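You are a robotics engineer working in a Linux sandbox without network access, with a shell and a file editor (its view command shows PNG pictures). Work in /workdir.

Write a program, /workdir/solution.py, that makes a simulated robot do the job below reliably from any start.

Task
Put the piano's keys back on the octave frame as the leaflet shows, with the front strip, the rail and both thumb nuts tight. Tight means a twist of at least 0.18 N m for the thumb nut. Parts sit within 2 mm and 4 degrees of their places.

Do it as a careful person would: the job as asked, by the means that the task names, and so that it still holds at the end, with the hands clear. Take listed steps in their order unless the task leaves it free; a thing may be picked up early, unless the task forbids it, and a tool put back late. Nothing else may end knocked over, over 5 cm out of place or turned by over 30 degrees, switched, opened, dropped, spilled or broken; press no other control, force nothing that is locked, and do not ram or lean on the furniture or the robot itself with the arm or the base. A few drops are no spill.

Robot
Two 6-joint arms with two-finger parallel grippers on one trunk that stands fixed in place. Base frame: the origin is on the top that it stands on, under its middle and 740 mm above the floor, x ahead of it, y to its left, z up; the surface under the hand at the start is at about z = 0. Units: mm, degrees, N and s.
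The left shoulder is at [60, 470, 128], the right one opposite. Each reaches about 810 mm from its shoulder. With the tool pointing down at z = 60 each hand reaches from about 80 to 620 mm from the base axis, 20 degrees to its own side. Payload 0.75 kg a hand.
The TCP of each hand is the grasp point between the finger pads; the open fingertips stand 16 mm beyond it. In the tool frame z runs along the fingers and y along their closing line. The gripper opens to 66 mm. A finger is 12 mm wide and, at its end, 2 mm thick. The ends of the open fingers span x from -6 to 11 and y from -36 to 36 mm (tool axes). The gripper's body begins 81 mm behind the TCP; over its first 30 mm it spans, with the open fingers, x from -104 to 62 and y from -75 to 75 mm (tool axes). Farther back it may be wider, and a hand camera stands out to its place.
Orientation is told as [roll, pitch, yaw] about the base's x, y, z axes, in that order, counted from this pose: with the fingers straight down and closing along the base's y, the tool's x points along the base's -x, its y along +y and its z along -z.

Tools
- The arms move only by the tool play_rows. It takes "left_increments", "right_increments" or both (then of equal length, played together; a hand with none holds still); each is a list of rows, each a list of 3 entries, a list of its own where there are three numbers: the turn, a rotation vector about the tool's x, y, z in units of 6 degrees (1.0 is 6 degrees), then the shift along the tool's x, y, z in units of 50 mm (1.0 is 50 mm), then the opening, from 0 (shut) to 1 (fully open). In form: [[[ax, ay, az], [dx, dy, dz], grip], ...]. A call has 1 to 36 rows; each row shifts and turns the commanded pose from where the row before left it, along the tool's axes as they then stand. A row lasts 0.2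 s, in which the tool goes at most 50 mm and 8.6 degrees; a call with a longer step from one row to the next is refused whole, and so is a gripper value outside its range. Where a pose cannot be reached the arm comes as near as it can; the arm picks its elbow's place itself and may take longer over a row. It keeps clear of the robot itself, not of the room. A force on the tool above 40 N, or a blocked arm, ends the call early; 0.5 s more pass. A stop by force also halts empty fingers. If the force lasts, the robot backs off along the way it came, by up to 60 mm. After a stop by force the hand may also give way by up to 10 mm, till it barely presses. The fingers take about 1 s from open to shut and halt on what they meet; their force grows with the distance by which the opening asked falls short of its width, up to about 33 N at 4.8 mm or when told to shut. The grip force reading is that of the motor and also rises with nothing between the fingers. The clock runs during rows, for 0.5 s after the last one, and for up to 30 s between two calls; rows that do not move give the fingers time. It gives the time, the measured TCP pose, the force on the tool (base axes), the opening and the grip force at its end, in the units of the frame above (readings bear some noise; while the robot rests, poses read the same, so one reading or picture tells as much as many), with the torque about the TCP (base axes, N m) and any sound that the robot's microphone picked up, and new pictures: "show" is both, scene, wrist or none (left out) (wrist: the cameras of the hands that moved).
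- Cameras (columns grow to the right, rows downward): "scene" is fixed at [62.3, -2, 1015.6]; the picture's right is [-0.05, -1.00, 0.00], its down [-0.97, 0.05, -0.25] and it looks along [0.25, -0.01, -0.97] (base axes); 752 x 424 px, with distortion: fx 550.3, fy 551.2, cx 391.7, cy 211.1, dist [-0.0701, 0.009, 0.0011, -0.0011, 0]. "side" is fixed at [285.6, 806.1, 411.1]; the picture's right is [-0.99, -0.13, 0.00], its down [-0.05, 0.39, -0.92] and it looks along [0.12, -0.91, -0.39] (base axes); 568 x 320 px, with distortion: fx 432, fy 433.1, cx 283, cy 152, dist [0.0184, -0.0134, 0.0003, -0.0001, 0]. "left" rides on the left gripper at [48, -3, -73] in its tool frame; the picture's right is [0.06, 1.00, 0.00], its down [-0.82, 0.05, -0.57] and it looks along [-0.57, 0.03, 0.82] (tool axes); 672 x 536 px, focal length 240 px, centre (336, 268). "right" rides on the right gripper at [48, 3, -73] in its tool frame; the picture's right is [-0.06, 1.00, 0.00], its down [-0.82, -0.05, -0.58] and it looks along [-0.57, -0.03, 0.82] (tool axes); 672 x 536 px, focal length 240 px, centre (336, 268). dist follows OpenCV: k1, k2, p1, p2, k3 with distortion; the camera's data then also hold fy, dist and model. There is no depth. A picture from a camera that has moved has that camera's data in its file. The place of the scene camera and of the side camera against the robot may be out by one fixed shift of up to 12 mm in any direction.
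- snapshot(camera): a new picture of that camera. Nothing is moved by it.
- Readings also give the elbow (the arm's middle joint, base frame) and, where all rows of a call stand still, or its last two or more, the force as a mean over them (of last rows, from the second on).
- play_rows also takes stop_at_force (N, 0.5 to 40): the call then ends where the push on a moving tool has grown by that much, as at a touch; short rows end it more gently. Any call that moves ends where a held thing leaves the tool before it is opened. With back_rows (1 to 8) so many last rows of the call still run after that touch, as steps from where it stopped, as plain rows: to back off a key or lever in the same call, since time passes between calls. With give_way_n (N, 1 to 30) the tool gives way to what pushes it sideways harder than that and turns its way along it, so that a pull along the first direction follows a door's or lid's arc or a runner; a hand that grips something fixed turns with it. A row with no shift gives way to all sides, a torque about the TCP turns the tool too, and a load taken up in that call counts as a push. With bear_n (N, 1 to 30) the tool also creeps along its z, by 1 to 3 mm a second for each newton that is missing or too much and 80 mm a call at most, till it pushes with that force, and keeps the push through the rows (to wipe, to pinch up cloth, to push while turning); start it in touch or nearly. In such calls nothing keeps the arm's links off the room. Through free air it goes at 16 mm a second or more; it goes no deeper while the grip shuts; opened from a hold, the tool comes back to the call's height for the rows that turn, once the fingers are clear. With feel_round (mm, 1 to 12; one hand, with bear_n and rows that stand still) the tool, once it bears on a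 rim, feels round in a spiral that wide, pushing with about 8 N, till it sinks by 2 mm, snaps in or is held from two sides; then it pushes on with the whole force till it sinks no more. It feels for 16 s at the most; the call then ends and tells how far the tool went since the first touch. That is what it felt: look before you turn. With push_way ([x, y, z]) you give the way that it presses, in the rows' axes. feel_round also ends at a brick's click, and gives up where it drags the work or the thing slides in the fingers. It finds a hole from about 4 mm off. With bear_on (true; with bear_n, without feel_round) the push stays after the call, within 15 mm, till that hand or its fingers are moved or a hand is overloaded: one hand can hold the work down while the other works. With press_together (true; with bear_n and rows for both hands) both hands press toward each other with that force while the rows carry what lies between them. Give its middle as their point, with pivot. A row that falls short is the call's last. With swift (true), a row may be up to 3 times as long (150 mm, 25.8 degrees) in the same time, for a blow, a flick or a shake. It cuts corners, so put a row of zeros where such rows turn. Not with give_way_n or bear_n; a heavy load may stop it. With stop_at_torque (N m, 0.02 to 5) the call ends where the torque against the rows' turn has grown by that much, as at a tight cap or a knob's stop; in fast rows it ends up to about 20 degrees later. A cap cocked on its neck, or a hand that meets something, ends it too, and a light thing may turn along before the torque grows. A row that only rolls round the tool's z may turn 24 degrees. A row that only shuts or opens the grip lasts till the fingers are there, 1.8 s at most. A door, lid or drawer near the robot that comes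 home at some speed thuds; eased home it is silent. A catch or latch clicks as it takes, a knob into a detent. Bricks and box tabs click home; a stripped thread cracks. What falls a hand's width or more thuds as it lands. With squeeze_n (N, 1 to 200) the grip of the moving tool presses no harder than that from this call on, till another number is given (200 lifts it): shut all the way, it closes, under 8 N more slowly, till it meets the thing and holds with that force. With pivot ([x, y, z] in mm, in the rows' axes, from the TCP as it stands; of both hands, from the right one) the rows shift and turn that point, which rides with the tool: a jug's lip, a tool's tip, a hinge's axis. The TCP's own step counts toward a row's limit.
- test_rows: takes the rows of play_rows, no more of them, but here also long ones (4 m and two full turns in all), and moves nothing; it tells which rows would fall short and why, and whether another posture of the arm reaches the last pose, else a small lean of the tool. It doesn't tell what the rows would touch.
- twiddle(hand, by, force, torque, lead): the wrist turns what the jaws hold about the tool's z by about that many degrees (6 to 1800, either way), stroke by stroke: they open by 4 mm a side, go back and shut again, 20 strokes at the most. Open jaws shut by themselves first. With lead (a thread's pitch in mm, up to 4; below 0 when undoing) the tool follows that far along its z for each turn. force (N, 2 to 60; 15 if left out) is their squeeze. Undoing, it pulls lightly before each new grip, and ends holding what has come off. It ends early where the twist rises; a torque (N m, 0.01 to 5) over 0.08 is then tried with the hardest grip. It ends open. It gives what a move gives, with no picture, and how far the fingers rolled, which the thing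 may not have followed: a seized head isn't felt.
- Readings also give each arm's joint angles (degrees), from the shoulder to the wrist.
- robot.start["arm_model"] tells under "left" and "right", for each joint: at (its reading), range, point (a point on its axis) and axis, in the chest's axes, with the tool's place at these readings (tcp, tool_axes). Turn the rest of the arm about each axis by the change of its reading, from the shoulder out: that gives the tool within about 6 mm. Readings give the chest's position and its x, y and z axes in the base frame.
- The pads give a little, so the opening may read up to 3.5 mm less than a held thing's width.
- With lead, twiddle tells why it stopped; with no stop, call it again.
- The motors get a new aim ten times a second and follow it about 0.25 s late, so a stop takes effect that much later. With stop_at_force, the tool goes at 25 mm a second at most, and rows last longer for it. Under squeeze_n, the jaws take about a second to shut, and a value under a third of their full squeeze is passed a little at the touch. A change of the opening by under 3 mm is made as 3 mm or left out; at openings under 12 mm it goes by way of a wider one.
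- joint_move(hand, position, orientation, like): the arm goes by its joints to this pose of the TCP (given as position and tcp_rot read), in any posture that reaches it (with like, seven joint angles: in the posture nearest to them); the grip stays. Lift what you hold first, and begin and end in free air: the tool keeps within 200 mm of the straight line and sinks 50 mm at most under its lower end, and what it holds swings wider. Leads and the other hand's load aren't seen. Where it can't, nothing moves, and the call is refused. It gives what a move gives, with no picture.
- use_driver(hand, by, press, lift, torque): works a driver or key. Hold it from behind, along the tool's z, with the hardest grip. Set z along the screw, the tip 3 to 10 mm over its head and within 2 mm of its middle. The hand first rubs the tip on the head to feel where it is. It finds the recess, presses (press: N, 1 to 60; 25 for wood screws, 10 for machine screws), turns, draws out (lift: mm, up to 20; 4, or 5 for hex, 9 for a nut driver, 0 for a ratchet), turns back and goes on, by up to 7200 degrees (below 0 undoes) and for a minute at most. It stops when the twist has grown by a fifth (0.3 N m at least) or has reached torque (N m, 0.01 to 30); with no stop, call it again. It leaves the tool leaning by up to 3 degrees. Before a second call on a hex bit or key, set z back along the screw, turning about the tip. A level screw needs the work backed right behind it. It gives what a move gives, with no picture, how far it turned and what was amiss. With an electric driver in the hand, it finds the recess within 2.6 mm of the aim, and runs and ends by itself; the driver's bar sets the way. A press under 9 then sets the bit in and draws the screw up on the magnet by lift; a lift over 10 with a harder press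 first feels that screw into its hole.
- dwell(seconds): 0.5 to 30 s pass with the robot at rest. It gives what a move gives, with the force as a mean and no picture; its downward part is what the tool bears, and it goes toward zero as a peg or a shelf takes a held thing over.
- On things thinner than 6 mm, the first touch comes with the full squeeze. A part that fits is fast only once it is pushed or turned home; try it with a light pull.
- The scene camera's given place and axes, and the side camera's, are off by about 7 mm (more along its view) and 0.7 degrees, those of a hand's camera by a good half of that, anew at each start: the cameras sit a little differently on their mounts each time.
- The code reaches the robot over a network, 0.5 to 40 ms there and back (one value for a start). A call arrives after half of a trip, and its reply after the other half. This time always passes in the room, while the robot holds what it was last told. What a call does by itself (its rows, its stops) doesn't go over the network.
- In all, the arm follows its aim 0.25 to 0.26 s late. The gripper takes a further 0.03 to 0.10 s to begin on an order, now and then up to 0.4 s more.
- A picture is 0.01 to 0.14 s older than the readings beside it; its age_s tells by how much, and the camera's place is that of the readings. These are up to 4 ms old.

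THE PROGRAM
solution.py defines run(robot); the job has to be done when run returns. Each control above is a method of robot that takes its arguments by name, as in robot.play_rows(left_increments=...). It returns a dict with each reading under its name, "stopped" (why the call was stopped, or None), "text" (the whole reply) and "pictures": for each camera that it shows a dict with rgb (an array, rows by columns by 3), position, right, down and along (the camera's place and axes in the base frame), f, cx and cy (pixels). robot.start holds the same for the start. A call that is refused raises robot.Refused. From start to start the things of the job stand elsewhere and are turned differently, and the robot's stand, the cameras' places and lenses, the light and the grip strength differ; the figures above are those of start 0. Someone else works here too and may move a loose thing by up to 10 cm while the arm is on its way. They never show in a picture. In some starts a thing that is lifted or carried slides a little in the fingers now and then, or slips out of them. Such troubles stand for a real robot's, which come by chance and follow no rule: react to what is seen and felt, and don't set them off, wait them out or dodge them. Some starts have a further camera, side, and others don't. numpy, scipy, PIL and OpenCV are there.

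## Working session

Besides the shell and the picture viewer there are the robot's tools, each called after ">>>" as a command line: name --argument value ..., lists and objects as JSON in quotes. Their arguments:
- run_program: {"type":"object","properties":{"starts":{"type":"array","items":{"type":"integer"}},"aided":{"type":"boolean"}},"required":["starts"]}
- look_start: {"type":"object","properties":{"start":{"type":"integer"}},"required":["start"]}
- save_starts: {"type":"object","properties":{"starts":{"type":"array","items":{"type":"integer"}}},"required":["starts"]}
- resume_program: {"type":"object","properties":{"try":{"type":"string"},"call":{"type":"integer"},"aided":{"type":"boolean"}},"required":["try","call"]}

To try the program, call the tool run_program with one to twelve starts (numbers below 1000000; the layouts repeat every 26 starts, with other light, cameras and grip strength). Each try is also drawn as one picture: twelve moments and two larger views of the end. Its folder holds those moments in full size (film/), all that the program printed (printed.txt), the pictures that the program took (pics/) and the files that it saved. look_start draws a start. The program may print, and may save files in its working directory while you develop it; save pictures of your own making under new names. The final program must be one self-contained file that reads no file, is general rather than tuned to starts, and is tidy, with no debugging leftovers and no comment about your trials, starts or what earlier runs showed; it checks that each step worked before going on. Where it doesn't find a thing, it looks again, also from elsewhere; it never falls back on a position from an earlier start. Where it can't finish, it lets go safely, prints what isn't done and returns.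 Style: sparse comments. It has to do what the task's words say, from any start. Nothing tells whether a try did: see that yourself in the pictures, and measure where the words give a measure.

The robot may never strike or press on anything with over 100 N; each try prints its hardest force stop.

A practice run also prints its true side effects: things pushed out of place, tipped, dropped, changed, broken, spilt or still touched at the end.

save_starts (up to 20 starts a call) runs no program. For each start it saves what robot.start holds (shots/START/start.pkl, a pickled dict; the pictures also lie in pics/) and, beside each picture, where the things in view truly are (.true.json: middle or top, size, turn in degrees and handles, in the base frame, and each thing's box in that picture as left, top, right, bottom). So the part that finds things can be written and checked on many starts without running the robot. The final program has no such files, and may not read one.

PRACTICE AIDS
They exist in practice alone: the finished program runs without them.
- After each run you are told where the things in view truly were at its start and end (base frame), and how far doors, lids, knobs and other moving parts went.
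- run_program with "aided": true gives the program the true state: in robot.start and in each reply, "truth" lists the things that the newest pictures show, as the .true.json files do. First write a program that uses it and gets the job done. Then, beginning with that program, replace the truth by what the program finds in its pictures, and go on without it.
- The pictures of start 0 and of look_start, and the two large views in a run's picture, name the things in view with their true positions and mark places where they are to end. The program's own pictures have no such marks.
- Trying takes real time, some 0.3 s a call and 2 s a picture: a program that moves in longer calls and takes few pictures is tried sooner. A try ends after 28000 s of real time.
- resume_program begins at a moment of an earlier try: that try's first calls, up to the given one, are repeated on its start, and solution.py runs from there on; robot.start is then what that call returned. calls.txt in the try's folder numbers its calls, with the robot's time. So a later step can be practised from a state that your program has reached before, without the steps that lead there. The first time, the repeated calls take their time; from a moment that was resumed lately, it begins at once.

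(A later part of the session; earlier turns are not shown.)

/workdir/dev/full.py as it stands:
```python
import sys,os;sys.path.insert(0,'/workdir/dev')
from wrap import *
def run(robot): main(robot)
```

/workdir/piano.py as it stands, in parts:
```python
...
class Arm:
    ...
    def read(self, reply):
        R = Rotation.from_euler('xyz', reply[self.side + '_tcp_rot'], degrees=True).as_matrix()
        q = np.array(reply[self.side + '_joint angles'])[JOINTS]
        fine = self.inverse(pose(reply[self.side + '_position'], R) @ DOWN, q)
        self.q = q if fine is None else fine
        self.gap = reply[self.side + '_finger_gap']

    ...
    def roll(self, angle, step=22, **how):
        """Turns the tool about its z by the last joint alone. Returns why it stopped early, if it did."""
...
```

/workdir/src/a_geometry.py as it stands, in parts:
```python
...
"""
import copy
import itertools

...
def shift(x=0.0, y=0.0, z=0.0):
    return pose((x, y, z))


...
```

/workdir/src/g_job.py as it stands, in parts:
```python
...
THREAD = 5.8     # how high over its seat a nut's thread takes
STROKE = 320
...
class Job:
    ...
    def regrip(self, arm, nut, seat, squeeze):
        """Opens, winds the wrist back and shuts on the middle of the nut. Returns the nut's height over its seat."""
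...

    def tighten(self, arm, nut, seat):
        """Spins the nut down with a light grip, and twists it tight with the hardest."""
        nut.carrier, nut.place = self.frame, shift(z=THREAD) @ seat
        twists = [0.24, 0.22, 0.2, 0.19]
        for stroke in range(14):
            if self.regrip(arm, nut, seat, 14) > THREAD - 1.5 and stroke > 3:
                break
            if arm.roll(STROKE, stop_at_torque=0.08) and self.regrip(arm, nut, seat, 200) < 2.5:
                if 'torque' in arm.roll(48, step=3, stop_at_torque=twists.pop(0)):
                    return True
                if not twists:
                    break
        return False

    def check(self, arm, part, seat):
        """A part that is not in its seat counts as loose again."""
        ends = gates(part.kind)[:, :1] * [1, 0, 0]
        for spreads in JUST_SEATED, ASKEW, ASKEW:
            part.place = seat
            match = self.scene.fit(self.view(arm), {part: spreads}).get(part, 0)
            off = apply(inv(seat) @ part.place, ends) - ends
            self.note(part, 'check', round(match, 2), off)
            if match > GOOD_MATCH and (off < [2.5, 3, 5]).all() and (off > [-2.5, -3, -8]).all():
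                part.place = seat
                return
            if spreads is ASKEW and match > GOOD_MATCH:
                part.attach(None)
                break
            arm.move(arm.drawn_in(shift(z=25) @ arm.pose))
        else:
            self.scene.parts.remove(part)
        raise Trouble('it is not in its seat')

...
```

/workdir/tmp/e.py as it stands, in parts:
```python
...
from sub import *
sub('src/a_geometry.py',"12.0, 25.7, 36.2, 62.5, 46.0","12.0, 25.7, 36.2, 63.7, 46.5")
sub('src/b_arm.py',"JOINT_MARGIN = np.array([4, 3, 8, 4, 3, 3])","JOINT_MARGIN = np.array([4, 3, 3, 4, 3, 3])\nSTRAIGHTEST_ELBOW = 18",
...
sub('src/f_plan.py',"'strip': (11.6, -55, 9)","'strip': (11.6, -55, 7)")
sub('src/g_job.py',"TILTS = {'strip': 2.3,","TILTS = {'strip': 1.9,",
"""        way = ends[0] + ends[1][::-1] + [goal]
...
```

```bash
cd /workdir && cat src/c_view.py src/d_scene.py
```

```text
# ---------------------------------------------------------------- pictures

# The outline of a finger as its camera sees it: (x, y beyond the pad, z) in the tool's axes.
FINGER = np.array([(-36, 12, -70), (-36, 8.5, -50), (0.1, -0.1, 15.2), (10.1, 0.2, 16.2),
                   (18, 23.4, -29.5), (25, 23.4, -40), (25, 300, -40), (-36, 300, -70)])
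FINGER_EDGES = np.array([(FINGER[3], (15, 14.5, -12)), (FINGER[2], FINGER[3]), ((-6, 1.6, -1), FINGER[2])])


class View:
    def __init__(self, arm, picture):
        self.arm = arm
        q = arm.inverse(camera_pose(picture) @ inv(arm.read_mount), arm.q)
        if q is not None:
            arm.q = q
        self.T = arm.pose @ arm.mount
        self.f, self.middle = picture['f'], np.array([picture['cx'] - 0.5, picture['cy'] + 0.2])
        rgb = picture['rgb'].astype(np.float32)
        self.size = np.array(rgb.shape[1::-1])
        self.log = np.log(cv2.GaussianBlur(rgb, (0, 0), 0.7) + 25)
        self.light = cv2.GaussianBlur((rgb / 255) ** 1.5, (0, 0), 0.7)
        self.gap = arm.gap
        self.mask_fingers()

    def mask_fingers(self):
        mask = np.zeros(self.size[::-1], np.uint8)
        for s in (-1, 1):
            finger = (FINGER + [0, self.gap / 2, 0]) * [1, s, 1]
            outline = self.project(finger, self.arm.mount)[0].astype(np.int32)
            cv2.fillPoly(mask, [outline], 1)
        mask[[0, -1]] = mask[:, [0, -1]] = 1
        self.clear = cv2.dilate(mask, np.ones((7, 7), np.uint8)) == 0

    def without(self, things):
        """This view with the things blanked out."""
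        mask = self.clear.astype(np.uint8)
        for thing in things:
            camera = inv(thing.pose) @ self.T
            for uv, depth in (self.project(points, camera) for points in thing.shape.solids):
                if (depth > 10).any():
                    cv2.fillConvexPoly(mask, cv2.convexHull(uv[depth > 10].astype(np.int32)), 0)
        other = copy.copy(self)
        other.clear = mask > 0
        return other

    def project(self, points, T=None):
        c = apply(inv(self.T if T is None else T), points)
        return self.middle + self.f * c[:, :2] / np.maximum(c[:, 2:], 1), c[:, 2]

    def shows(self, uv):
        x, y = np.clip(uv, 0, self.size - 1).astype(int).T
        return self.clear[y, x]

    def rays(self, uv):
        return np.c_[(uv - self.middle) / self.f, np.ones(len(uv))] @ self.T[:3, :3].T

    def colours(self, points):
        """The colour at each point of a grid, and whether it is in sight."""
        uv = self.project(points.reshape(-1, 3))[0]
        spots = uv.reshape(*points.shape[:2], 2).clip(-9, 9999).astype(np.float32)
        return cv2.remap(self.log, spots, None, cv2.INTER_LINEAR), self.shows(uv).reshape(points.shape[:2])

    def likeness(self, points, name):
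        colours, shown = self.colours(points)
        off = colours - COLOURS[PAINT[name]]
        hue, light = PAINTS[name][3:]
        distance = ((off[..., ::2] - off[..., 1:2]) ** 2).sum(2) / hue ** 2 + (off.mean(2) / light) ** 2
        return (shown / (1 + (distance / 7) ** 2)).astype(np.float32)

    def outline(self, points, ways, T=None):
        """Pixels, edge normals, depths, pixels per mm, and how a point's shift moves its edge."""
        T = self.T if T is None else T
        uv, depth = self.project(points, T)
        along = (self.project(points + 0.1 * ways, T)[0] - uv) / 0.1
        scale = norm(along, axis=1) + 1e-9
        normal = along[:, ::-1] * [1, -1] / scale[:, None]
        slope = np.c_[self.f * normal, -(normal * (uv - self.middle)).sum(1)] @ T[:3, :3].T
        return uv, normal, depth, scale, slope / np.maximum(depth, 1)[:, None]

    def gradients(self, image, uv, normal, steps):
        spots = (uv[:, None] + steps[:, None] * normal[:, None]
                 + np.array([-1.5, 0, 1.5])[:, None, None, None] * (normal[:, ::-1] * [1, -1])[:, None])
        spots = spots.reshape(3 * len(uv), -1, 2).astype(np.float32)
        values = cv2.remap(image, spots, None, cv2.INTER_LINEAR, borderMode=cv2.BORDER_REPLICATE)
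        values = values.reshape(3, len(uv), -1, 3).mean(0)
        return values[:, 2:] - values[:, :-2]

    def edge_scores(self, uv, normal, paint_a, paint_b, steps):
        """How much the inner steps along each normal look like an edge from paint b to paint a."""
        hue = np.eye(3) - 0.7 / 3
        seen = self.gradients(self.log, uv, normal, steps) @ hue
        expected = (COLOURS[paint_a] - COLOURS[paint_b]) @ hue
        score = np.einsum('nkc,nc->nk', seen, expected / norm(expected, axis=1, keepdims=True))
        size = norm(seen, axis=2) + 1e-4
        return np.where(EITHER_WAY[paint_a, paint_b, None], size, score * np.maximum(score, 0) / size)

    def find_edges(self, uv, normal, paint_a, paint_b, reach):
        """How far along its normal each edge lies, and how clear it is."""
        steps, each = np.arange(-reach - 1.5, reach + 1.6, 0.5), np.arange(len(uv))
        score = self.edge_scores(uv, normal, paint_a, paint_b, steps)
        seen = self.gradients(self.light, uv, normal, steps)
        steps = steps[1:-1]
        k = (score * np.exp(-0.5 * (steps / reach) ** 2))[:, 2:-2].argmax(1) + 2
        strength = score[each, k]
        peak = np.einsum('nkc,nc->nk', seen, seen[each, k])
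        for _ in range(2):
            k = k + (peak[each, k + 1] > peak[each, k]) - (peak[each, k - 1] > peak[each, k])
            k = np.clip(k, 1, len(steps) - 2)
        a, b, c = (peak[each, k + i] for i in (-1, 0, 1))
        found = steps[k] + 0.5 * np.clip(0.5 * (a - c) / np.minimum(a - 2 * b + c, -1e-12), -1, 1)
        return found, np.clip((strength - 0.015) / 0.06, 0, 1)

    def rough_step(self, uv, normal, paint_a, paint_b, J, doubt, reach=40):
        """Samples the doubt for the step that brings the most edges near their like."""
        scores = self.edge_scores(uv, normal, paint_a, paint_b, np.arange(-reach - 1, reach + 2))
        scores = np.tanh(scores / 0.2).astype(np.float32)
        scores[:, [0, -1]] = 0
        root = np.linalg.cholesky(doubt)
        J = J @ root
        # Edges that alone tell of some direction count for more.
        leverage = (J * np.linalg.solve(J.T @ J + 100 * np.eye(len(root)), J.T).T).sum(1) ** 0.7
        draws = np.random.default_rng(0).normal(size=(1200, len(root)))
        draws[0] = 0

        def fittest(tries, blur):
            k = np.clip(np.round(J @ tries.T).astype(int) + reach, 0, 2 * reach)
            merit = leverage @ np.take_along_axis(cv2.GaussianBlur(scores, (15, 1), blur), k, 1)
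            return tries[np.argsort(-merit / (1 + (tries ** 2).sum(1) / 150))[:12]]

        best = draws[:1]
        for spread, blur in ((1.5, 2.5), (0.8, 2.2), (0.4, 1.8), (0.2, 1.2)):
            best = fittest(best[np.arange(len(draws)) % len(best)] + spread * draws, blur)
        for way in np.tile(np.linalg.eigh(J.T @ J)[1].T[-6:], (2, 1)):
            best = fittest(best[0] + np.linspace(-4, 4, 161)[:, None] * way, 1.5)
        return root @ fittest(best[0] + 0.08 * draws, 0.8)[0]


def solve_edges(J, found, weight, prior, sofar, reach):
    """Robust least squares for the step that moves the model's edges onto the found ones.
    Also returns its information and each edge's miss."""
    step = np.zeros(J.shape[1])
    noise = max(1.2, reach / 2)
    for i in range(7):
        width = max(0.5, reach / 1.5 / 1.3 ** i)
        w = weight / (1 + ((found - J @ step) / width) ** 2) ** 2 / noise ** 2
        information = J.T @ (J * w[:, None]) + prior
        step = np.linalg.solve(information, J.T @ (w * found) - prior @ sofar)
    return step, information, np.where(weight > 0.1, abs(found - J @ step), np.inf)


def twist_columns(slope, points, centre):
    return np.c_[slope, np.radians(np.cross(points - centre, slope))]


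def calibrate_mount(view):
    """Finds where the camera sits on its hand, from the fingertips against the table."""
    points, ways = [], []
    for s in (-1, 1):
        for a, b in (FINGER_EDGES + [0, view.gap / 2, 0]) * [1, s, 1]:
            points.append(a + np.linspace(0.2, 0.8, 10)[:, None] * (b - a))
            ways.append(np.tile(s * (b - a) / norm(b - a), (10, 1)))
    points, ways = np.vstack(points), np.vstack(ways)
    start = view.arm.read_mount
    blue = view.log[..., 2] - 0.7 * view.log[..., 0]
    normal = view.outline(points, ways, start)[1]
    tries = np.mgrid[-13:13:21j, -13:13:21j, -13:13:21j].reshape(3, -1).T
    uv = view.project((points - tries[:, None]).reshape(-1, 3), start)[0].reshape(len(tries), -1, 2)
    outside, inside = (blue[tuple(np.round(uv + d * normal).astype(int).T[::-1])] for d in (3, -3))
    x = np.r_[tries[(outside - inside).mean(0).argmax()], 0, 0, 0]
    prior = np.diag(np.array([4, 4, 4, 0.35, 0.35, 0.35]) ** -2.0) * 0.1
    table, finger = (np.full(len(points), PAINT[name]) for name in ('table', 'finger'))
    for reach in (5, 3, 2):
        mount = nudged(start, x, start[:3, 3])
        uv, normal, _, _, slope = view.outline(points, ways, mount)
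        found, weight = view.find_edges(uv, normal, table, finger, reach)
        J = -twist_columns(slope, points, mount[:3, 3])
        step, _, miss = solve_edges(J, found, weight, prior, x, reach)
        x += step
    if (miss < 1).mean() < 0.7:
        return False
    view.arm.mount = nudged(start, x, start[:3, 3])
    return True


# ---------------------------------------------------------------- the model of the scene

# How far a part may be from where it is believed: shifts and turns in its carrier's axes.
LYING = 3, 3, 0.1, 0.05, 0.05, 2
GUESSED = 7, 7, 0.1, 0.05, 0.05, 2
STANDING = 0.3, 0.3, 0.01, 0.01, 0.01, 0.08
SEATED = 0.3, 0.3, 0.3, 0.2, 0.2, 0.15
HELD = 0.3, 0.2, 0.25, 0.3, 1.5, 0.2
JUST_TAKEN = 2, 0.6, 1.2, 0.7, 2, 0.5
SLID = 6, 1.5, 4, 2, 6, 1.5
JUST_SEATED = 0.7, 0.7, 3, 1.5, 1.5, 0.3
ON_STUD = 0.5, 0.5, 2, 0.3, 0.3, 0.1
NUDGED = 3, 3, 0.01, 0.01, 0.01, 1
ASKEW = 3, 3, 9, 4, 4, 2
GOOD_MATCH = 0.6
OFFSET_SPREAD = np.array([1, 1, 1, 3, 3, 3.0])


class Scene:
    def __init__(self, arms):
        self.arms = arms
        self.frame = Part('frame', shift(x=300))
        self.mat, self.green = None, np.zeros((0, 3))
        self.parts = []
        # Covariance of both arms' joint offsets and of the whole layout's x, y and heading.
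        self.doubt = np.diag(np.r_[OFFSET_SPREAD, OFFSET_SPREAD, 100, 100, 30] ** 2)

    def missing(self, kind):
        kinds = WHITES if kind in WHITES else [kind]
        return sum(STOCK[k] for k in kinds) > sum(p.kind in kinds for p in self.parts)

    def on_mat(self, points, margin=0.0):
        if self.mat is None:
            return np.ones(len(points), bool)
        place, half = self.mat
        return (abs(apply(inv(place), points)[:, :2]) < half + margin).all(1)

    def cast(self, view, uv, things):
        """Depth, paint and thing (-1 for the ground) at these pixels."""
        eye, rays = view.T[:3, 3], view.rays(uv)
        fall = np.maximum(-rays[:, 2], 1e-3)
        mat = self.on_mat(eye + rays * ((eye[2] - MAT_TOP) / fall)[:, None])
        depth = (eye[2] - MAT_TOP * mat + 0.5) / fall
        paint, owner = np.where(mat, PAINT['mat'], PAINT['table']), np.full(len(uv), -1)
        for i, thing in enumerate(things):
            d, p = thing.shape.cast(thing.pose, eye, rays)
            nearer = d < depth
            depth[nearer], paint[nearer], owner[nearer] = d[nearer], p[nearer], i
        return depth, paint, owner

    def edges(self, view, things):
        """Points on the edges that the picture should show."""
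        poses = [thing.pose for thing in things]
        points = np.vstack([apply(T, t.shape.points) for t, T in zip(things, poses)])
        ways = np.vstack([t.shape.ways @ T[:3, :3].T for t, T in zip(things, poses)])
        owner = np.repeat(np.arange(len(things)), [len(t.shape.lots) for t in things])
        lots = np.concatenate([t.shape.lots for t in things])
        uv, normal, depth, scale, slope = view.outline(points, ways)
        k = np.flatnonzero((depth > 20) & view.shows(uv) & (scale > 0.2) & (lots < scale * 0.3))
        spots = uv[k] + np.array([0.3, -0.3, 1.7, -1.7])[:, None, None] * normal[k]
        met, paint, _ = (a.reshape(4, -1) for a in self.cast(view, spots.reshape(-1, 2), things))
        shown = ((abs(met[:2].min(0) - depth[k]) < 0.012 * depth[k])
                 & DISTINCT[paint[0], paint[1]] & (paint[:2] == paint[2:]).all(0))
        k = k[shown]
        return points[k], slope[k], owner[k], (uv[k], normal[k], paint[0, shown], paint[1, shown])

    def things_for(self, view):
        return [self.frame] + [p for p in self.parts if p.carrier in (None, self.frame, view.arm)]

    def drift(self, arm):
        """The offsets change as the arm moves. Returns where they are in the covariance."""
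        own = slice(0, 6) if arm is self.arms[0] else slice(6, 12)
        moved, keep = inv(arm.last_seen) @ arm.pose, np.ones(15)
        noise = 0.001 + (norm(moved[:3, 3]) + 3 * norm(angles(moved))) / 3e3
        keep[own] = np.sqrt(1 - noise / (noise + OFFSET_SPREAD ** 2))
        self.doubt *= np.outer(keep, keep)
        self.doubt[own, own] += np.diag((1 - keep[own] ** 2) * OFFSET_SPREAD ** 2)
        arm.offset = arm.offset * keep[own]
        arm.last_seen = arm.pose
        return own

    def fit(self, view, free=None, things=None, frame_shift=(0, 0, 0), rough=True, learn=True):
        """Moves the arm's offsets and the things until their edges lie on the picture's. Those in
        free may move by as much as it gives. Returns how well each thing in sight matches, 0 to 1."""
        arm, frame, free = view.arm, self.frame, free or {}
        things = things or self.things_for(view)
        own = self.drift(arm)
        usual = {None: LYING, frame: SEATED, arm: HELD}
        spreads = [free.get(t, STANDING if t is frame else usual[t.carrier]) for t in things]
        doubt = block_diag(self.doubt, np.diag(np.ravel(spreads) ** 2))
        prior, x = inv(doubt), np.zeros(len(doubt))
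        offsets, centre = [a.offset for a in self.arms], frame.centre
        places = {thing: thing.place for thing in things + self.parts}
        blocks = {thing: slice(15 + 6 * i, 21 + 6 * i) for i, thing in enumerate(things)}
        pivots = {t: TIP if t.carrier is arm else apply(t.place, t.shape.centre) for t in things}
        standing = np.array([thing.carrier is not arm for thing in things])

        def assume(x):
            for a, offset, change in zip(self.arms, offsets, (x[:6], x[6:12])):
                a.offset = offset + change
            layout = nudged(np.eye(4), np.r_[x[12:14], 0, 0, 0, x[14]], centre)
            for thing, place in places.items():
                if thing in blocks:
                    place = nudged(place, x[blocks[thing]], pivots[thing])
                thing.place = place if thing.carrier else layout @ place
            view.T = arm.pose @ arm.mount
            return layout

        def linearised():
            assume(x)
            points, slope, owner, edges = self.edges(view, things)
            tool, joints = arm.forward(arm.q + arm.offset)
            J = np.zeros((len(points), len(x)))
            J[:, own] = -twist_columns(slope, points, tool[:3, 3]) @ joints * standing[owner, None]
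            J[:, 12:15] = twist_columns(slope, points, centre)[:, [0, 1, 5]] * standing[owner, None]
            crosswise = np.zeros(len(points), bool)
            for i, thing in enumerate(things):
                k = owner == i
                crosswise[k] = np.greater(*abs(slope[k] @ thing.pose[:3, :3]).T[[0, 1]])
                T = thing.carrier.pose if thing.carrier else np.eye(4)
                J[k, blocks[thing]] = twist_columns(slope[k] @ T[:3, :3], apply(inv(T), points[k]), pivots[thing])
                if thing.carrier is frame:
                    J[k, blocks[frame]] = twist_columns(slope[k], points[k], frame.centre)
            return J, owner, crosswise, edges

        x[[15, 16, 20]] = frame_shift
        for thing in [None] * rough + [thing for thing in free if thing is not frame]:
            J, owner, _, edges = linearised()
            k = np.flatnonzero(owner == things.index(thing) if thing else standing[owner])
            k, block = k[::len(k) // 400 + 1], blocks.get(thing, slice(0, 21))
            if len(k) > 10:
                x[block] += view.rough_step(*(e[k] for e in edges), J[k, block], doubt[block, block])
        for reach in (6, 4, 2.5, 2):
            J, owner, crosswise, edges = linearised()
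            if len(J) < 12:
                assume(0 * x)
                return {}
            step, information, miss = solve_edges(J, *view.find_edges(*edges, reach), prior, x, reach)
            x += step
        match, weight = {}, TELLING[edges[2], edges[3]]
        # The nut's chamfer mirrors its surroundings, which blurs its outline.
        good = miss < np.where((edges[2] == PAINT['brass']) | (edges[3] == PAINT['brass']), 1.6, 1)
        for i, thing in enumerate(things):
            its = np.array([t is thing or (t.carrier is thing and t not in free) for t in things])[owner] * weight
            if its.sum() >= 6:
                slack = 10 if thing is frame else 4 if thing.carrier is arm else 1
                ways = (0.2 + (good @ (its * k) + slack) / (its @ k + slack) for k in (crosswise, ~crosswise))
                match[thing] = min(good @ its / its.sum(), *ways)
        weight *= standing[owner]
        if good @ weight < 0.55 * weight.sum():
            x[:15] = 0
            match = {thing: share for thing, share in match.items() if thing.carrier is arm}
        elif learn:
            self.doubt = inv(information)[:15, :15]
        for thing in things:
            if match.get(thing, 0) < GOOD_MATCH or (thing.carrier is frame and thing not in free):
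                x[blocks[thing]] = 0
        x[17:20] = 0
        layout = assume(x)
        self.green = apply(layout, self.green)
        self.mat = self.mat and (layout @ self.mat[0], self.mat[1])
        return match
```

```bash
cd /workdir && cat src/e_search.py src/f_plan.py
```

```text
# ---------------------------------------------------------------- finding things

CELL = 2.5
STOCK = {**dict.fromkeys(WHITES, 1), 'black': 5, 'nut': 2, 'rail': 1, 'strip': 1}


def level_grid(centre, half, z):
    y, x = np.mgrid[-half:half + 1, -half:half + 1] * CELL
    return np.dstack([x + centre[0], y + centre[1], z + 0 * x])


def resting(shape, roll=0.0):
    """The pose in which a shape lies on z = 0, its middle over the origin."""
    T = turn(x=roll) @ pose(-shape.centre)
    return shift(z=-min(apply(T, shape.points)[:, 2].min(), apply(T, [0, 0, 0])[2])) @ T


def proposals(view, solids, ground, headings, count, radius=340):
    """Poses, best first, at which the two main paints of these (shape, pose) show from above."""
    half = int(max(norm(apply(T, shape.points)[:, :2], axis=1).max() for shape, T in solids) / CELL) + 5
    eye = np.array([0, 0, 1e5])
    rays = (level_grid((0, 0), half, 0).reshape(-1, 3) - eye) / 1e5
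    depths, paints = np.array([shape.cast(T, eye, rays) for shape, T in solids]).transpose(1, 0, 2)
    heights = (1e5 - depths.min(0)).reshape(2 * half + 1, -1)
    paints = np.where(heights > 0, paints[depths.argmin(0), np.arange(len(rays))].reshape(heights.shape), -1)
    centre, layers = view.T[:2, 3] + view.T[:2, 2] * radius / 4, []
    areas = np.bincount(paints[paints >= 0].astype(int))
    for paint in [p for p in np.argsort(-areas)[:2] if areas[p] > 0.12 * areas.max()]:
        inside = (paints == paint).astype(np.float32)
        ring = cv2.dilate(inside, np.ones((9, 9))) - cv2.dilate(inside, np.ones((3, 3)))
        z = ground + np.median(heights[inside > 0])
        likeness = view.likeness(level_grid(centre, int(radius / CELL), z), list(PAINTS)[paint])
        layers.append((likeness, inside / inside.sum() - 0.8 * ring / ring.sum()))
    scores = []
    for angle in headings:
        M = cv2.getRotationMatrix2D((half, half), -angle, 1)
        maps = [cv2.filter2D(likeness, -1, cv2.warpAffine(kernel, M, kernel.shape),
                             borderType=cv2.BORDER_CONSTANT) for likeness, kernel in layers]
        scores.append(np.prod(np.maximum(maps, 0), 0) ** (1 / len(maps)))
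    best, which = np.max(scores, 0), np.argmax(scores, 0)
    grid = level_grid(centre, int(radius / CELL), ground)
    for _ in range(count):
        at = np.unravel_index(best.argmax(), best.shape)
        if best[at] < 0.38:
            return
        T = pose(grid[at]) @ turn(z=headings[which[at]])
        yield T.copy()
        best[(abs(apply(inv(T), grid)[..., :2]) < [half * CELL / 2, 11]).all(2)] = 0


def note_misfits(view, T):
    """How unlike each white key the one at this pose looks: by its dot, and by where its head sits."""
    across = np.linspace(-20, 20, 41)
    x, y = np.meshgrid(np.linspace(-157, -139, 7), across)
    head = view.likeness(apply(T, np.dstack([x, y, 19.8 + 0 * x])), 'white').mean(1)
    middle = across[np.convolve(head, np.hanning(31), 'same').argmax()]
    x, y = np.mgrid[-5:5:7j, -5:5:7j]
    white = np.median(view.colours(apply(T, np.dstack([x - 148, y + middle, 19.8 + 0 * x])))[0], (0, 1))
    r, a = np.mgrid[2:7:6j, 0:6.1:20j]
    dot, shown = view.colours(apply(T, np.dstack([DOT_X + r * np.cos(a), middle + r * np.sin(a), 19.8 + 0 * r])))
    if not shown.all():
        return np.zeros(len(WHITES))
    tints = np.vstack([dot.mean((0, 1)) - white, COLOURS[[PAINT[n] for n in WHITES]] - COLOURS[PAINT['white']]])
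    tints = np.c_[tints - tints.mean(1, keepdims=True), 0.3 * tints.mean(1)]
    tints /= norm(tints, axis=1, keepdims=True) + 1e-6
    misfits = (norm(tints[1:] - tints[0], axis=1) / 0.15) ** 2 + ((middle - np.array([*HEAD_Y.values()])) / 2) ** 2
    return np.minimum(misfits - misfits.min(), 20) * (200 / norm(view.T[:3, 3] - apply(T, [DOT_X, 0, 0]))) ** 3


def name_keys(scene, view):
    """Shares out the free notes among the loose white keys."""
    keys = [p for p in scene.parts if p.kind in WHITES and p.carrier is None]
    free = [i for i, note in enumerate(WHITES) if all(p.kind != note for p in scene.parts if p.carrier)]
    for key in keys:
        others = [thing for thing in scene.things_for(view) if thing is not key]
        key.misfits = 0.8 * key.misfits + note_misfits(view.without(others), key.pose)
    if keys:
        for i, k in zip(*linear_sum_assignment([key.misfits[free] for key in keys])):
            keys[i].kind = WHITES[free[k]]


def find_frame(scene, view):
    frame = scene.frame
    seated = [p for p in scene.parts if p.carrier is frame]
    solids = [(frame.shape, np.eye(4))] + [(p.shape, p.place) for p in seated]
    for T in proposals(view, solids, 0, np.arange(-60, 61, 3), 3):
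        moved = np.r_[T[:2, 3] - frame.pose[:2, 3], heading(T) - heading(frame.pose)]
        match = scene.fit(view, {frame: (5, 5, 0.01, 0.01, 0.01, 2)}, [frame] + seated, moved, rough=False)
        if match.get(frame, 0) > GOOD_MATCH:
            return True
    return False


def find_mat(scene, view):
    """Widens the mat's rectangle to the green that this picture shows."""
    grid = level_grid(view.T[:2, 3], 160, MAT_TOP)
    green = cv2.blur(view.likeness(grid, 'mat'), (3, 3)) > 0.5
    green = cv2.morphologyEx(green.astype(np.uint8), cv2.MORPH_OPEN, np.ones((5, 5)))
    scene.green = np.vstack([scene.green, grid[green > 0]])
    if len(scene.green) > 500:
        centre, size, angle = cv2.minAreaRect(scene.green[:, :2].astype(np.float32))
        quarter = round(angle / 90)
        scene.mat = shift(*centre) @ turn(z=angle - 90 * quarter), np.roll(size, quarter) / 2


def find_parts(scene, view, radius=340):
    """Adds the missing parts that this picture shows."""
    for model in ('D', 'black', 'nut', 'rail', 'strip'):
        shape = SHAPES[model]
        rest = resting(shape)
        headings = np.arange(0, {'nut': 1, 'rail': 180, 'strip': 180}.get(model, 360), 4)
        if not scene.missing(model):
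            continue
        for T in proposals(view.without(scene.things_for(view)), [(shape, rest)], MAT_TOP, headings, 9, radius):
            if not scene.on_mat(T[None, :3, 3] + [80, 0, 0], 110)[0]:
                continue
            if not scene.on_mat(T[None, :3, 3], 5)[0]:
                eye = view.T[:3, 3]
                T[:3, 3] += (T[:3, 3] - eye) * MAT_TOP / (eye[2] - MAT_TOP - shape.high[2])
                T[2, 3] = 0
            part = confirmed(scene, view, Part(model, T @ rest))
            if part:
                scene.parts.append(part)
            if not scene.missing(model):
                break
    name_keys(scene, view)


def confirmed(scene, view, part):
    """The fitted part, if most of it is in sight and its edges and colours are there."""
    things, shape = scene.things_for(view), part.shape
    along = np.linspace(-0.53, 0.53, 24)[:, None] * (shape.high - shape.low) * [1, 0, 0]
    spine = shape.centre * [1, 1, 1.8] + along
    if not view.without(things).shows(view.project(apply(part.pose, spine))[0]).mean() > 0.7:
        return None
    for _ in range(2 if part.kind in WHITES else 1):
        if part.kind in WHITES:
            misfits = note_misfits(view, part.pose)
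            if not misfits.any():
                return None
            part.kind = WHITES[misfits.argmin()]
        share = scene.fit(view, {part: GUESSED}, things + [part], rough=False, learn=False).get(part, 0)
    uv = view.project(apply(part.pose, spine))[0]
    depth, paint, owner = scene.cast(view, uv, things + [part])
    points, own = (view.T[:3, 3] + view.rays(uv) * depth[:, None])[None], owner == len(things)
    colours = [view.likeness(points[:, own & (paint == p)], list(PAINTS)[p]).mean()
               for p in set(paint[own]) - {PAINT['hole'], PAINT['bore']} if (paint[own] == p).sum() > 4]
    if share > GOOD_MATCH and view.shows(uv[[0, -1]]).any() and colours and min(colours) > 0.45:
        return part


# ---------------------------------------------------------------- grips and plans

CARRY = 100.0       # how high a carried part's underside, or an empty hand's tips, travel
FINGER_BODY = np.array([(x, y, FINGER_TIP - h) for h in (0, 3, 6, 9, 13, 18, 26, 36)
                        for x in np.linspace(-0.4 * h, 10 + 0.17 * h, 4)
                        for y in np.linspace(0, 2 + 0.45 * h, 3)])

# Where a part is held: its width there, the place along it, and how deep the fingertips reach.
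HOLDS = {**{note: (13, -95, 12) for note in WHITES}, 'F': (13, -95, 7), 'black': (10, -80, 9),
         'strip': (11.6, -55, 7), 'rail': (28, -65, 9), 'nut': (28, -1, 13)}


def seats():
    """Name, kind and seat of each part, in the leaflet's order."""
    keys = [(f'key {note}', 'black' if '#' in note else note, shift(BACK_PINS_X, PIN_Y[note], FELT_TOP))
            for note in sorted(NOTES, key=len)]
    return keys + [('front strip', 'strip', shift(SLOT_X, 0, PLATE_TOP) @ turn(z=90)),
                   ('rail', 'rail', shift(STUD_X, 0, RAIL_TOP - SHAPES['rail'].high[2]) @ turn(z=90)),
                   ('left thumb nut', 'nut', shift(STUD_X, STUD_Y, RAIL_TOP) @ turn(z=180)),
                   ('right thumb nut', 'nut', shift(STUD_X, -STUD_Y, RAIL_TOP) @ turn(z=180))]


def alike(kind, T):
    """The poses at which a part looks as it does at T."""
    turns = {'strip': (0, 180), 'rail': (0, 180), 'nut': (0, 45, -45, 90, -90, 135, -135, 180)}
    return [T @ turn(z=angle) for angle in turns.get(kind, [0])]


def grips(kind, final):
    """Tool poses in the part's axes, best first. For its seat a key is held with the camera over its front."""
    _, middle, depth = HOLDS[kind]
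    if kind in ('strip', 'rail'):
        choices = itertools.product([0, 10, -10] + [25, 40, 55] * (not final), [0], range(-20, 11, 10))
    elif kind == 'nut':
        choices = [(0, 0, 0)]
    else:
        choices = itertools.product([0, -12, 12] + [-24, 24, 40] * (not final), [0] + [180] * (not final), [0])
    return [shift(middle + along, 0, SHAPES[kind].high[2] - depth) @ turn(z=flip) @ turn(y=lean) @ DOWN @ pose(-TIP)
            for along, flip, lean in sorted(choices, key=lambda c: (c[0] / 30) ** 2 + (c[2] / 15) ** 2 + c[2] / 99)]


def finger_room(scene, tool, gap, part):
    """How far the fingers stay from everything but this part."""
    points = apply(tool, np.vstack([(FINGER_BODY + [0, gap / 2, 0]) * [1, s, 1] for s in (-1, 1)]))
    solids = [(p.shape, p.pose) for p in (scene.frame, *scene.parts) if p is not part]
    return min(shape.distance(apply(inv(T), points)) for shape, T in solids + [(PINS, scene.frame.pose)])


def opening_for(scene, tool, part):
    """The opening that keeps the fingers clearest of the part and of its neighbours, and that clearance."""
    width = HOLDS[part.kind][0]
    room, gap = max((min(finger_room(scene, tool, width + 2 * spare, part), spare), width + 2 * spare)
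                    for spare in (2, 3, 4, 6, 8))
    return gap, room


def within_reach(arm, places, grip, margins):
    """The places at which the arm can work and from which it can lift, those with the least stretch first."""
    for place in sorted(places, key=lambda T: round(norm((T @ grip)[:2, 3] - arm.pivots[0, :2]) / 20)):
        if all(arm.reach(shift(z=z) @ place @ grip, margins) is not None for z in (max(CARRY - place[2, 3], 40), 0)):
            yield place


def carries(scene, part, source, goals, final, margins):
    """Arm, grip, source and goal with which one hand takes the part from the source to one of the goals."""
    arms = sorted(scene.arms, key=lambda arm: -arm.sign * (goals[0] @ shift(*part.shape.centre))[1, 3])
    for least in (4, 1):
        for grip, arm in itertools.product(grips(part.kind, final), arms):
            goal = next(within_reach(arm, goals, grip, margins), None)
            starts = within_reach(arm, alike(part.kind, source), grip, min(margins, 2))
            for start in starts if goal is not None else []:
                if opening_for(scene, start @ grip, part)[1] >= least:
                    return arm, grip, start, goal
    return None


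def table_spots(scene, part):
    """Places on the table along the mat's front edge, where both arms reach."""
    mat, half = scene.mat
    across = apply(inv(mat), [mat[0, 3] - half[0], 0, 0])[1]
    spots = []
    for aside in (0, -30, 30):
        for angle in [0] if part.kind == 'nut' else [90, -90]:
            middle = apply(mat, [-half[0] - (36 if part.kind == 'nut' else 28), across + aside, 0])
            spots.append(shift(*middle[:2]) @ turn(z=heading(mat) + angle) @ shift(-HOLDS[part.kind][1]))
    return spots


def plan(scene, part, seat):
    """Arm, grip and where the part goes next: its seat, or a spot from which the other arm takes it."""
    goals = alike(part.kind, scene.frame.pose @ seat)
    for margins in (3, 2, 1.4):
        found = carries(scene, part, part.pose, goals, True, margins)
        final = found is not None
        for spot in table_spots(scene, part):
            if not found and carries(scene, part, spot, goals, True, margins):
                found = carries(scene, part, part.pose, [spot], False, margins)
        if found:
            arm, grip, part.place, goal = found
            return arm, grip, goal, final
    raise Trouble('no arm can take it to its place')
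```

```bash
cd /workdir && python - <<'E'
import re
p='src/g_job.py';s=open(p).read()
old=s[s.index("    def tighten(self, arm, nut, seat):"):s.index("    def check(self, arm, part, seat):")]
new='''    def tighten(self, arm, nut, seat):
        """Spins the nut down with a light grip, and twists it tight with the hardest."""
        nut.carrier, nut.place = self.frame, shift(z=THREAD) @ seat
        twists = [0.24, 0.22, 0.2, 0.19]
        for stroke in range(14):
            with contextlib.suppress(Trouble):
                if self.regrip(arm, nut, seat, 14) > THREAD - 1.5 and stroke > 3 or not twists:
                    break
                if arm.roll(STROKE, stop_at_torque=0.08) and self.regrip(arm, nut, seat, 200) < 2.5:
                    torque = twists.pop(0)
                    if all('torque' in arm.roll(angle, step=3, stop_at_torque=torque) for angle in (48, 30)):
                        return True
        return False

'''
s=s.replace(old,new);open(p,'w').write(s)
p='src/a_geometry.py';s=open(p).read()
s=s.replace("import copy\n","import contextlib\nimport copy\n");open(p,'w').write(s)
E
./build.sh && cp dev/full.py solution.py && python -c "import piano" && cat dev/replay.py | head -40; ls runs | tail -12; head -5 runs/026_114/calls.txt; ls runs/026_114 | head -30; du -sh runs; df -h /workdir | tail -1
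```

```text
"""replay.py kinds run...: refits each pick+insert episode with the present code; prints offsets from the seat"""
from util import *
np.set_printoptions(precision=1,suppress=True,linewidth=220,floatmode='fixed',sign=' ')
kinds=sys.argv[1].replace('white',','.join(WHITES)).split(',');verbose='-v' in sys.argv
for r in [a for a in sys.argv[2:] if a[0]!='-']:
    R=records(r);R=[x for i,x in enumerate(R) if i==0 or x['call']!=R[i-1]['call']]
    held=lambda x: next((i for i,p in enumerate(x['before']['parts']) if p[2]==x['side']),None)
    for n in range(3,len(R)):
        i=held(R[n])
        if i is None or held(R[n-1]) is not None or R[n]['before']['parts'][i][0] not in kinds: continue
        sc,v,ps=rebuild(r,R[n-3]);arm=v.arm;T=R[n-1]['after']['parts'][i][1];p=min(ps,key=lambda p:norm(p.centre-apply(T,SHAPES[R[n]['before']['parts'][i][0]].centre)));out=[]
        for k,x in enumerate(R[n-3:]):
            if k>3 and held(x) is None: break
            if k==3:
                p.attach(arm);across=p.place[:3,1]*np.sign(p.place[1,1]);p.place=nudged(p.place,np.r_[0,0,0,np.degrees(np.cross(across,[0,1,0]))],TIP);p.place[1,3]=0;first=apply(inv(p.place),TIP)
            a=x['before']['arms'][arm.side=='right'];arm.gap,arm.q=a['gap'],a['q'];v=View(arm,picture(r,x['call'],arm.side))
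            m=sc.fit(v,{p:[(8,8,.1,.05,.05,4),LYING,LYING,JUST_TAKEN,HELD][min(k,4)]},rough=k<4)
            if k<3: continue
            seat=min((T for _,kd,s in seats() if kd==p.kind for T in alike(kd,s)),key=lambda T:norm(sc.frame.pose@T-p.pose));marks=gates(p.kind)[[0,-1],:1]*[1,0,0]
            off=apply(inv(sc.frame.pose@seat)@p.pose,marks)-marks;out.append(np.r_[off.ravel(),m.get(sc.frame,0)*100,m.get(p,0)*100])
            if verbose: print('  ',x['call'],out[-1],apply(inv(p.place),TIP),angles(p.place@DOWN))
            if '-d%d'%x['call'] in sys.argv: sheet([draw(sc,v,2.5)],1)
        o=np.array(out);lim=gates(p.kind)[0,1]-4;e=o[(o[:,2]<lim)&(abs(o[:,0])<9)]
        print(r,R[n]['call'],arm.side[0],p.kind,'engaged',e[:,[0,1,4]].mean(0) if len(e) else None,len(e),'minmatch',o[:,6:].min(0),'hand',first,apply(inv(p.place),TIP),angles(p.place@DOWN),flush=True)
022_start62
022_start65
023_start55
024_start55
025_start106
025_start109
025_start116
025_start121
026_start107
026_start114
026_start116
026_start121
2.6G	runs
/dev/vda        252G  4.3G   77G   6% /head: cannot open 'runs/026_114/calls.txt' for reading: No such file or directory
ls: cannot access 'runs/026_114': No such file or directory
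```

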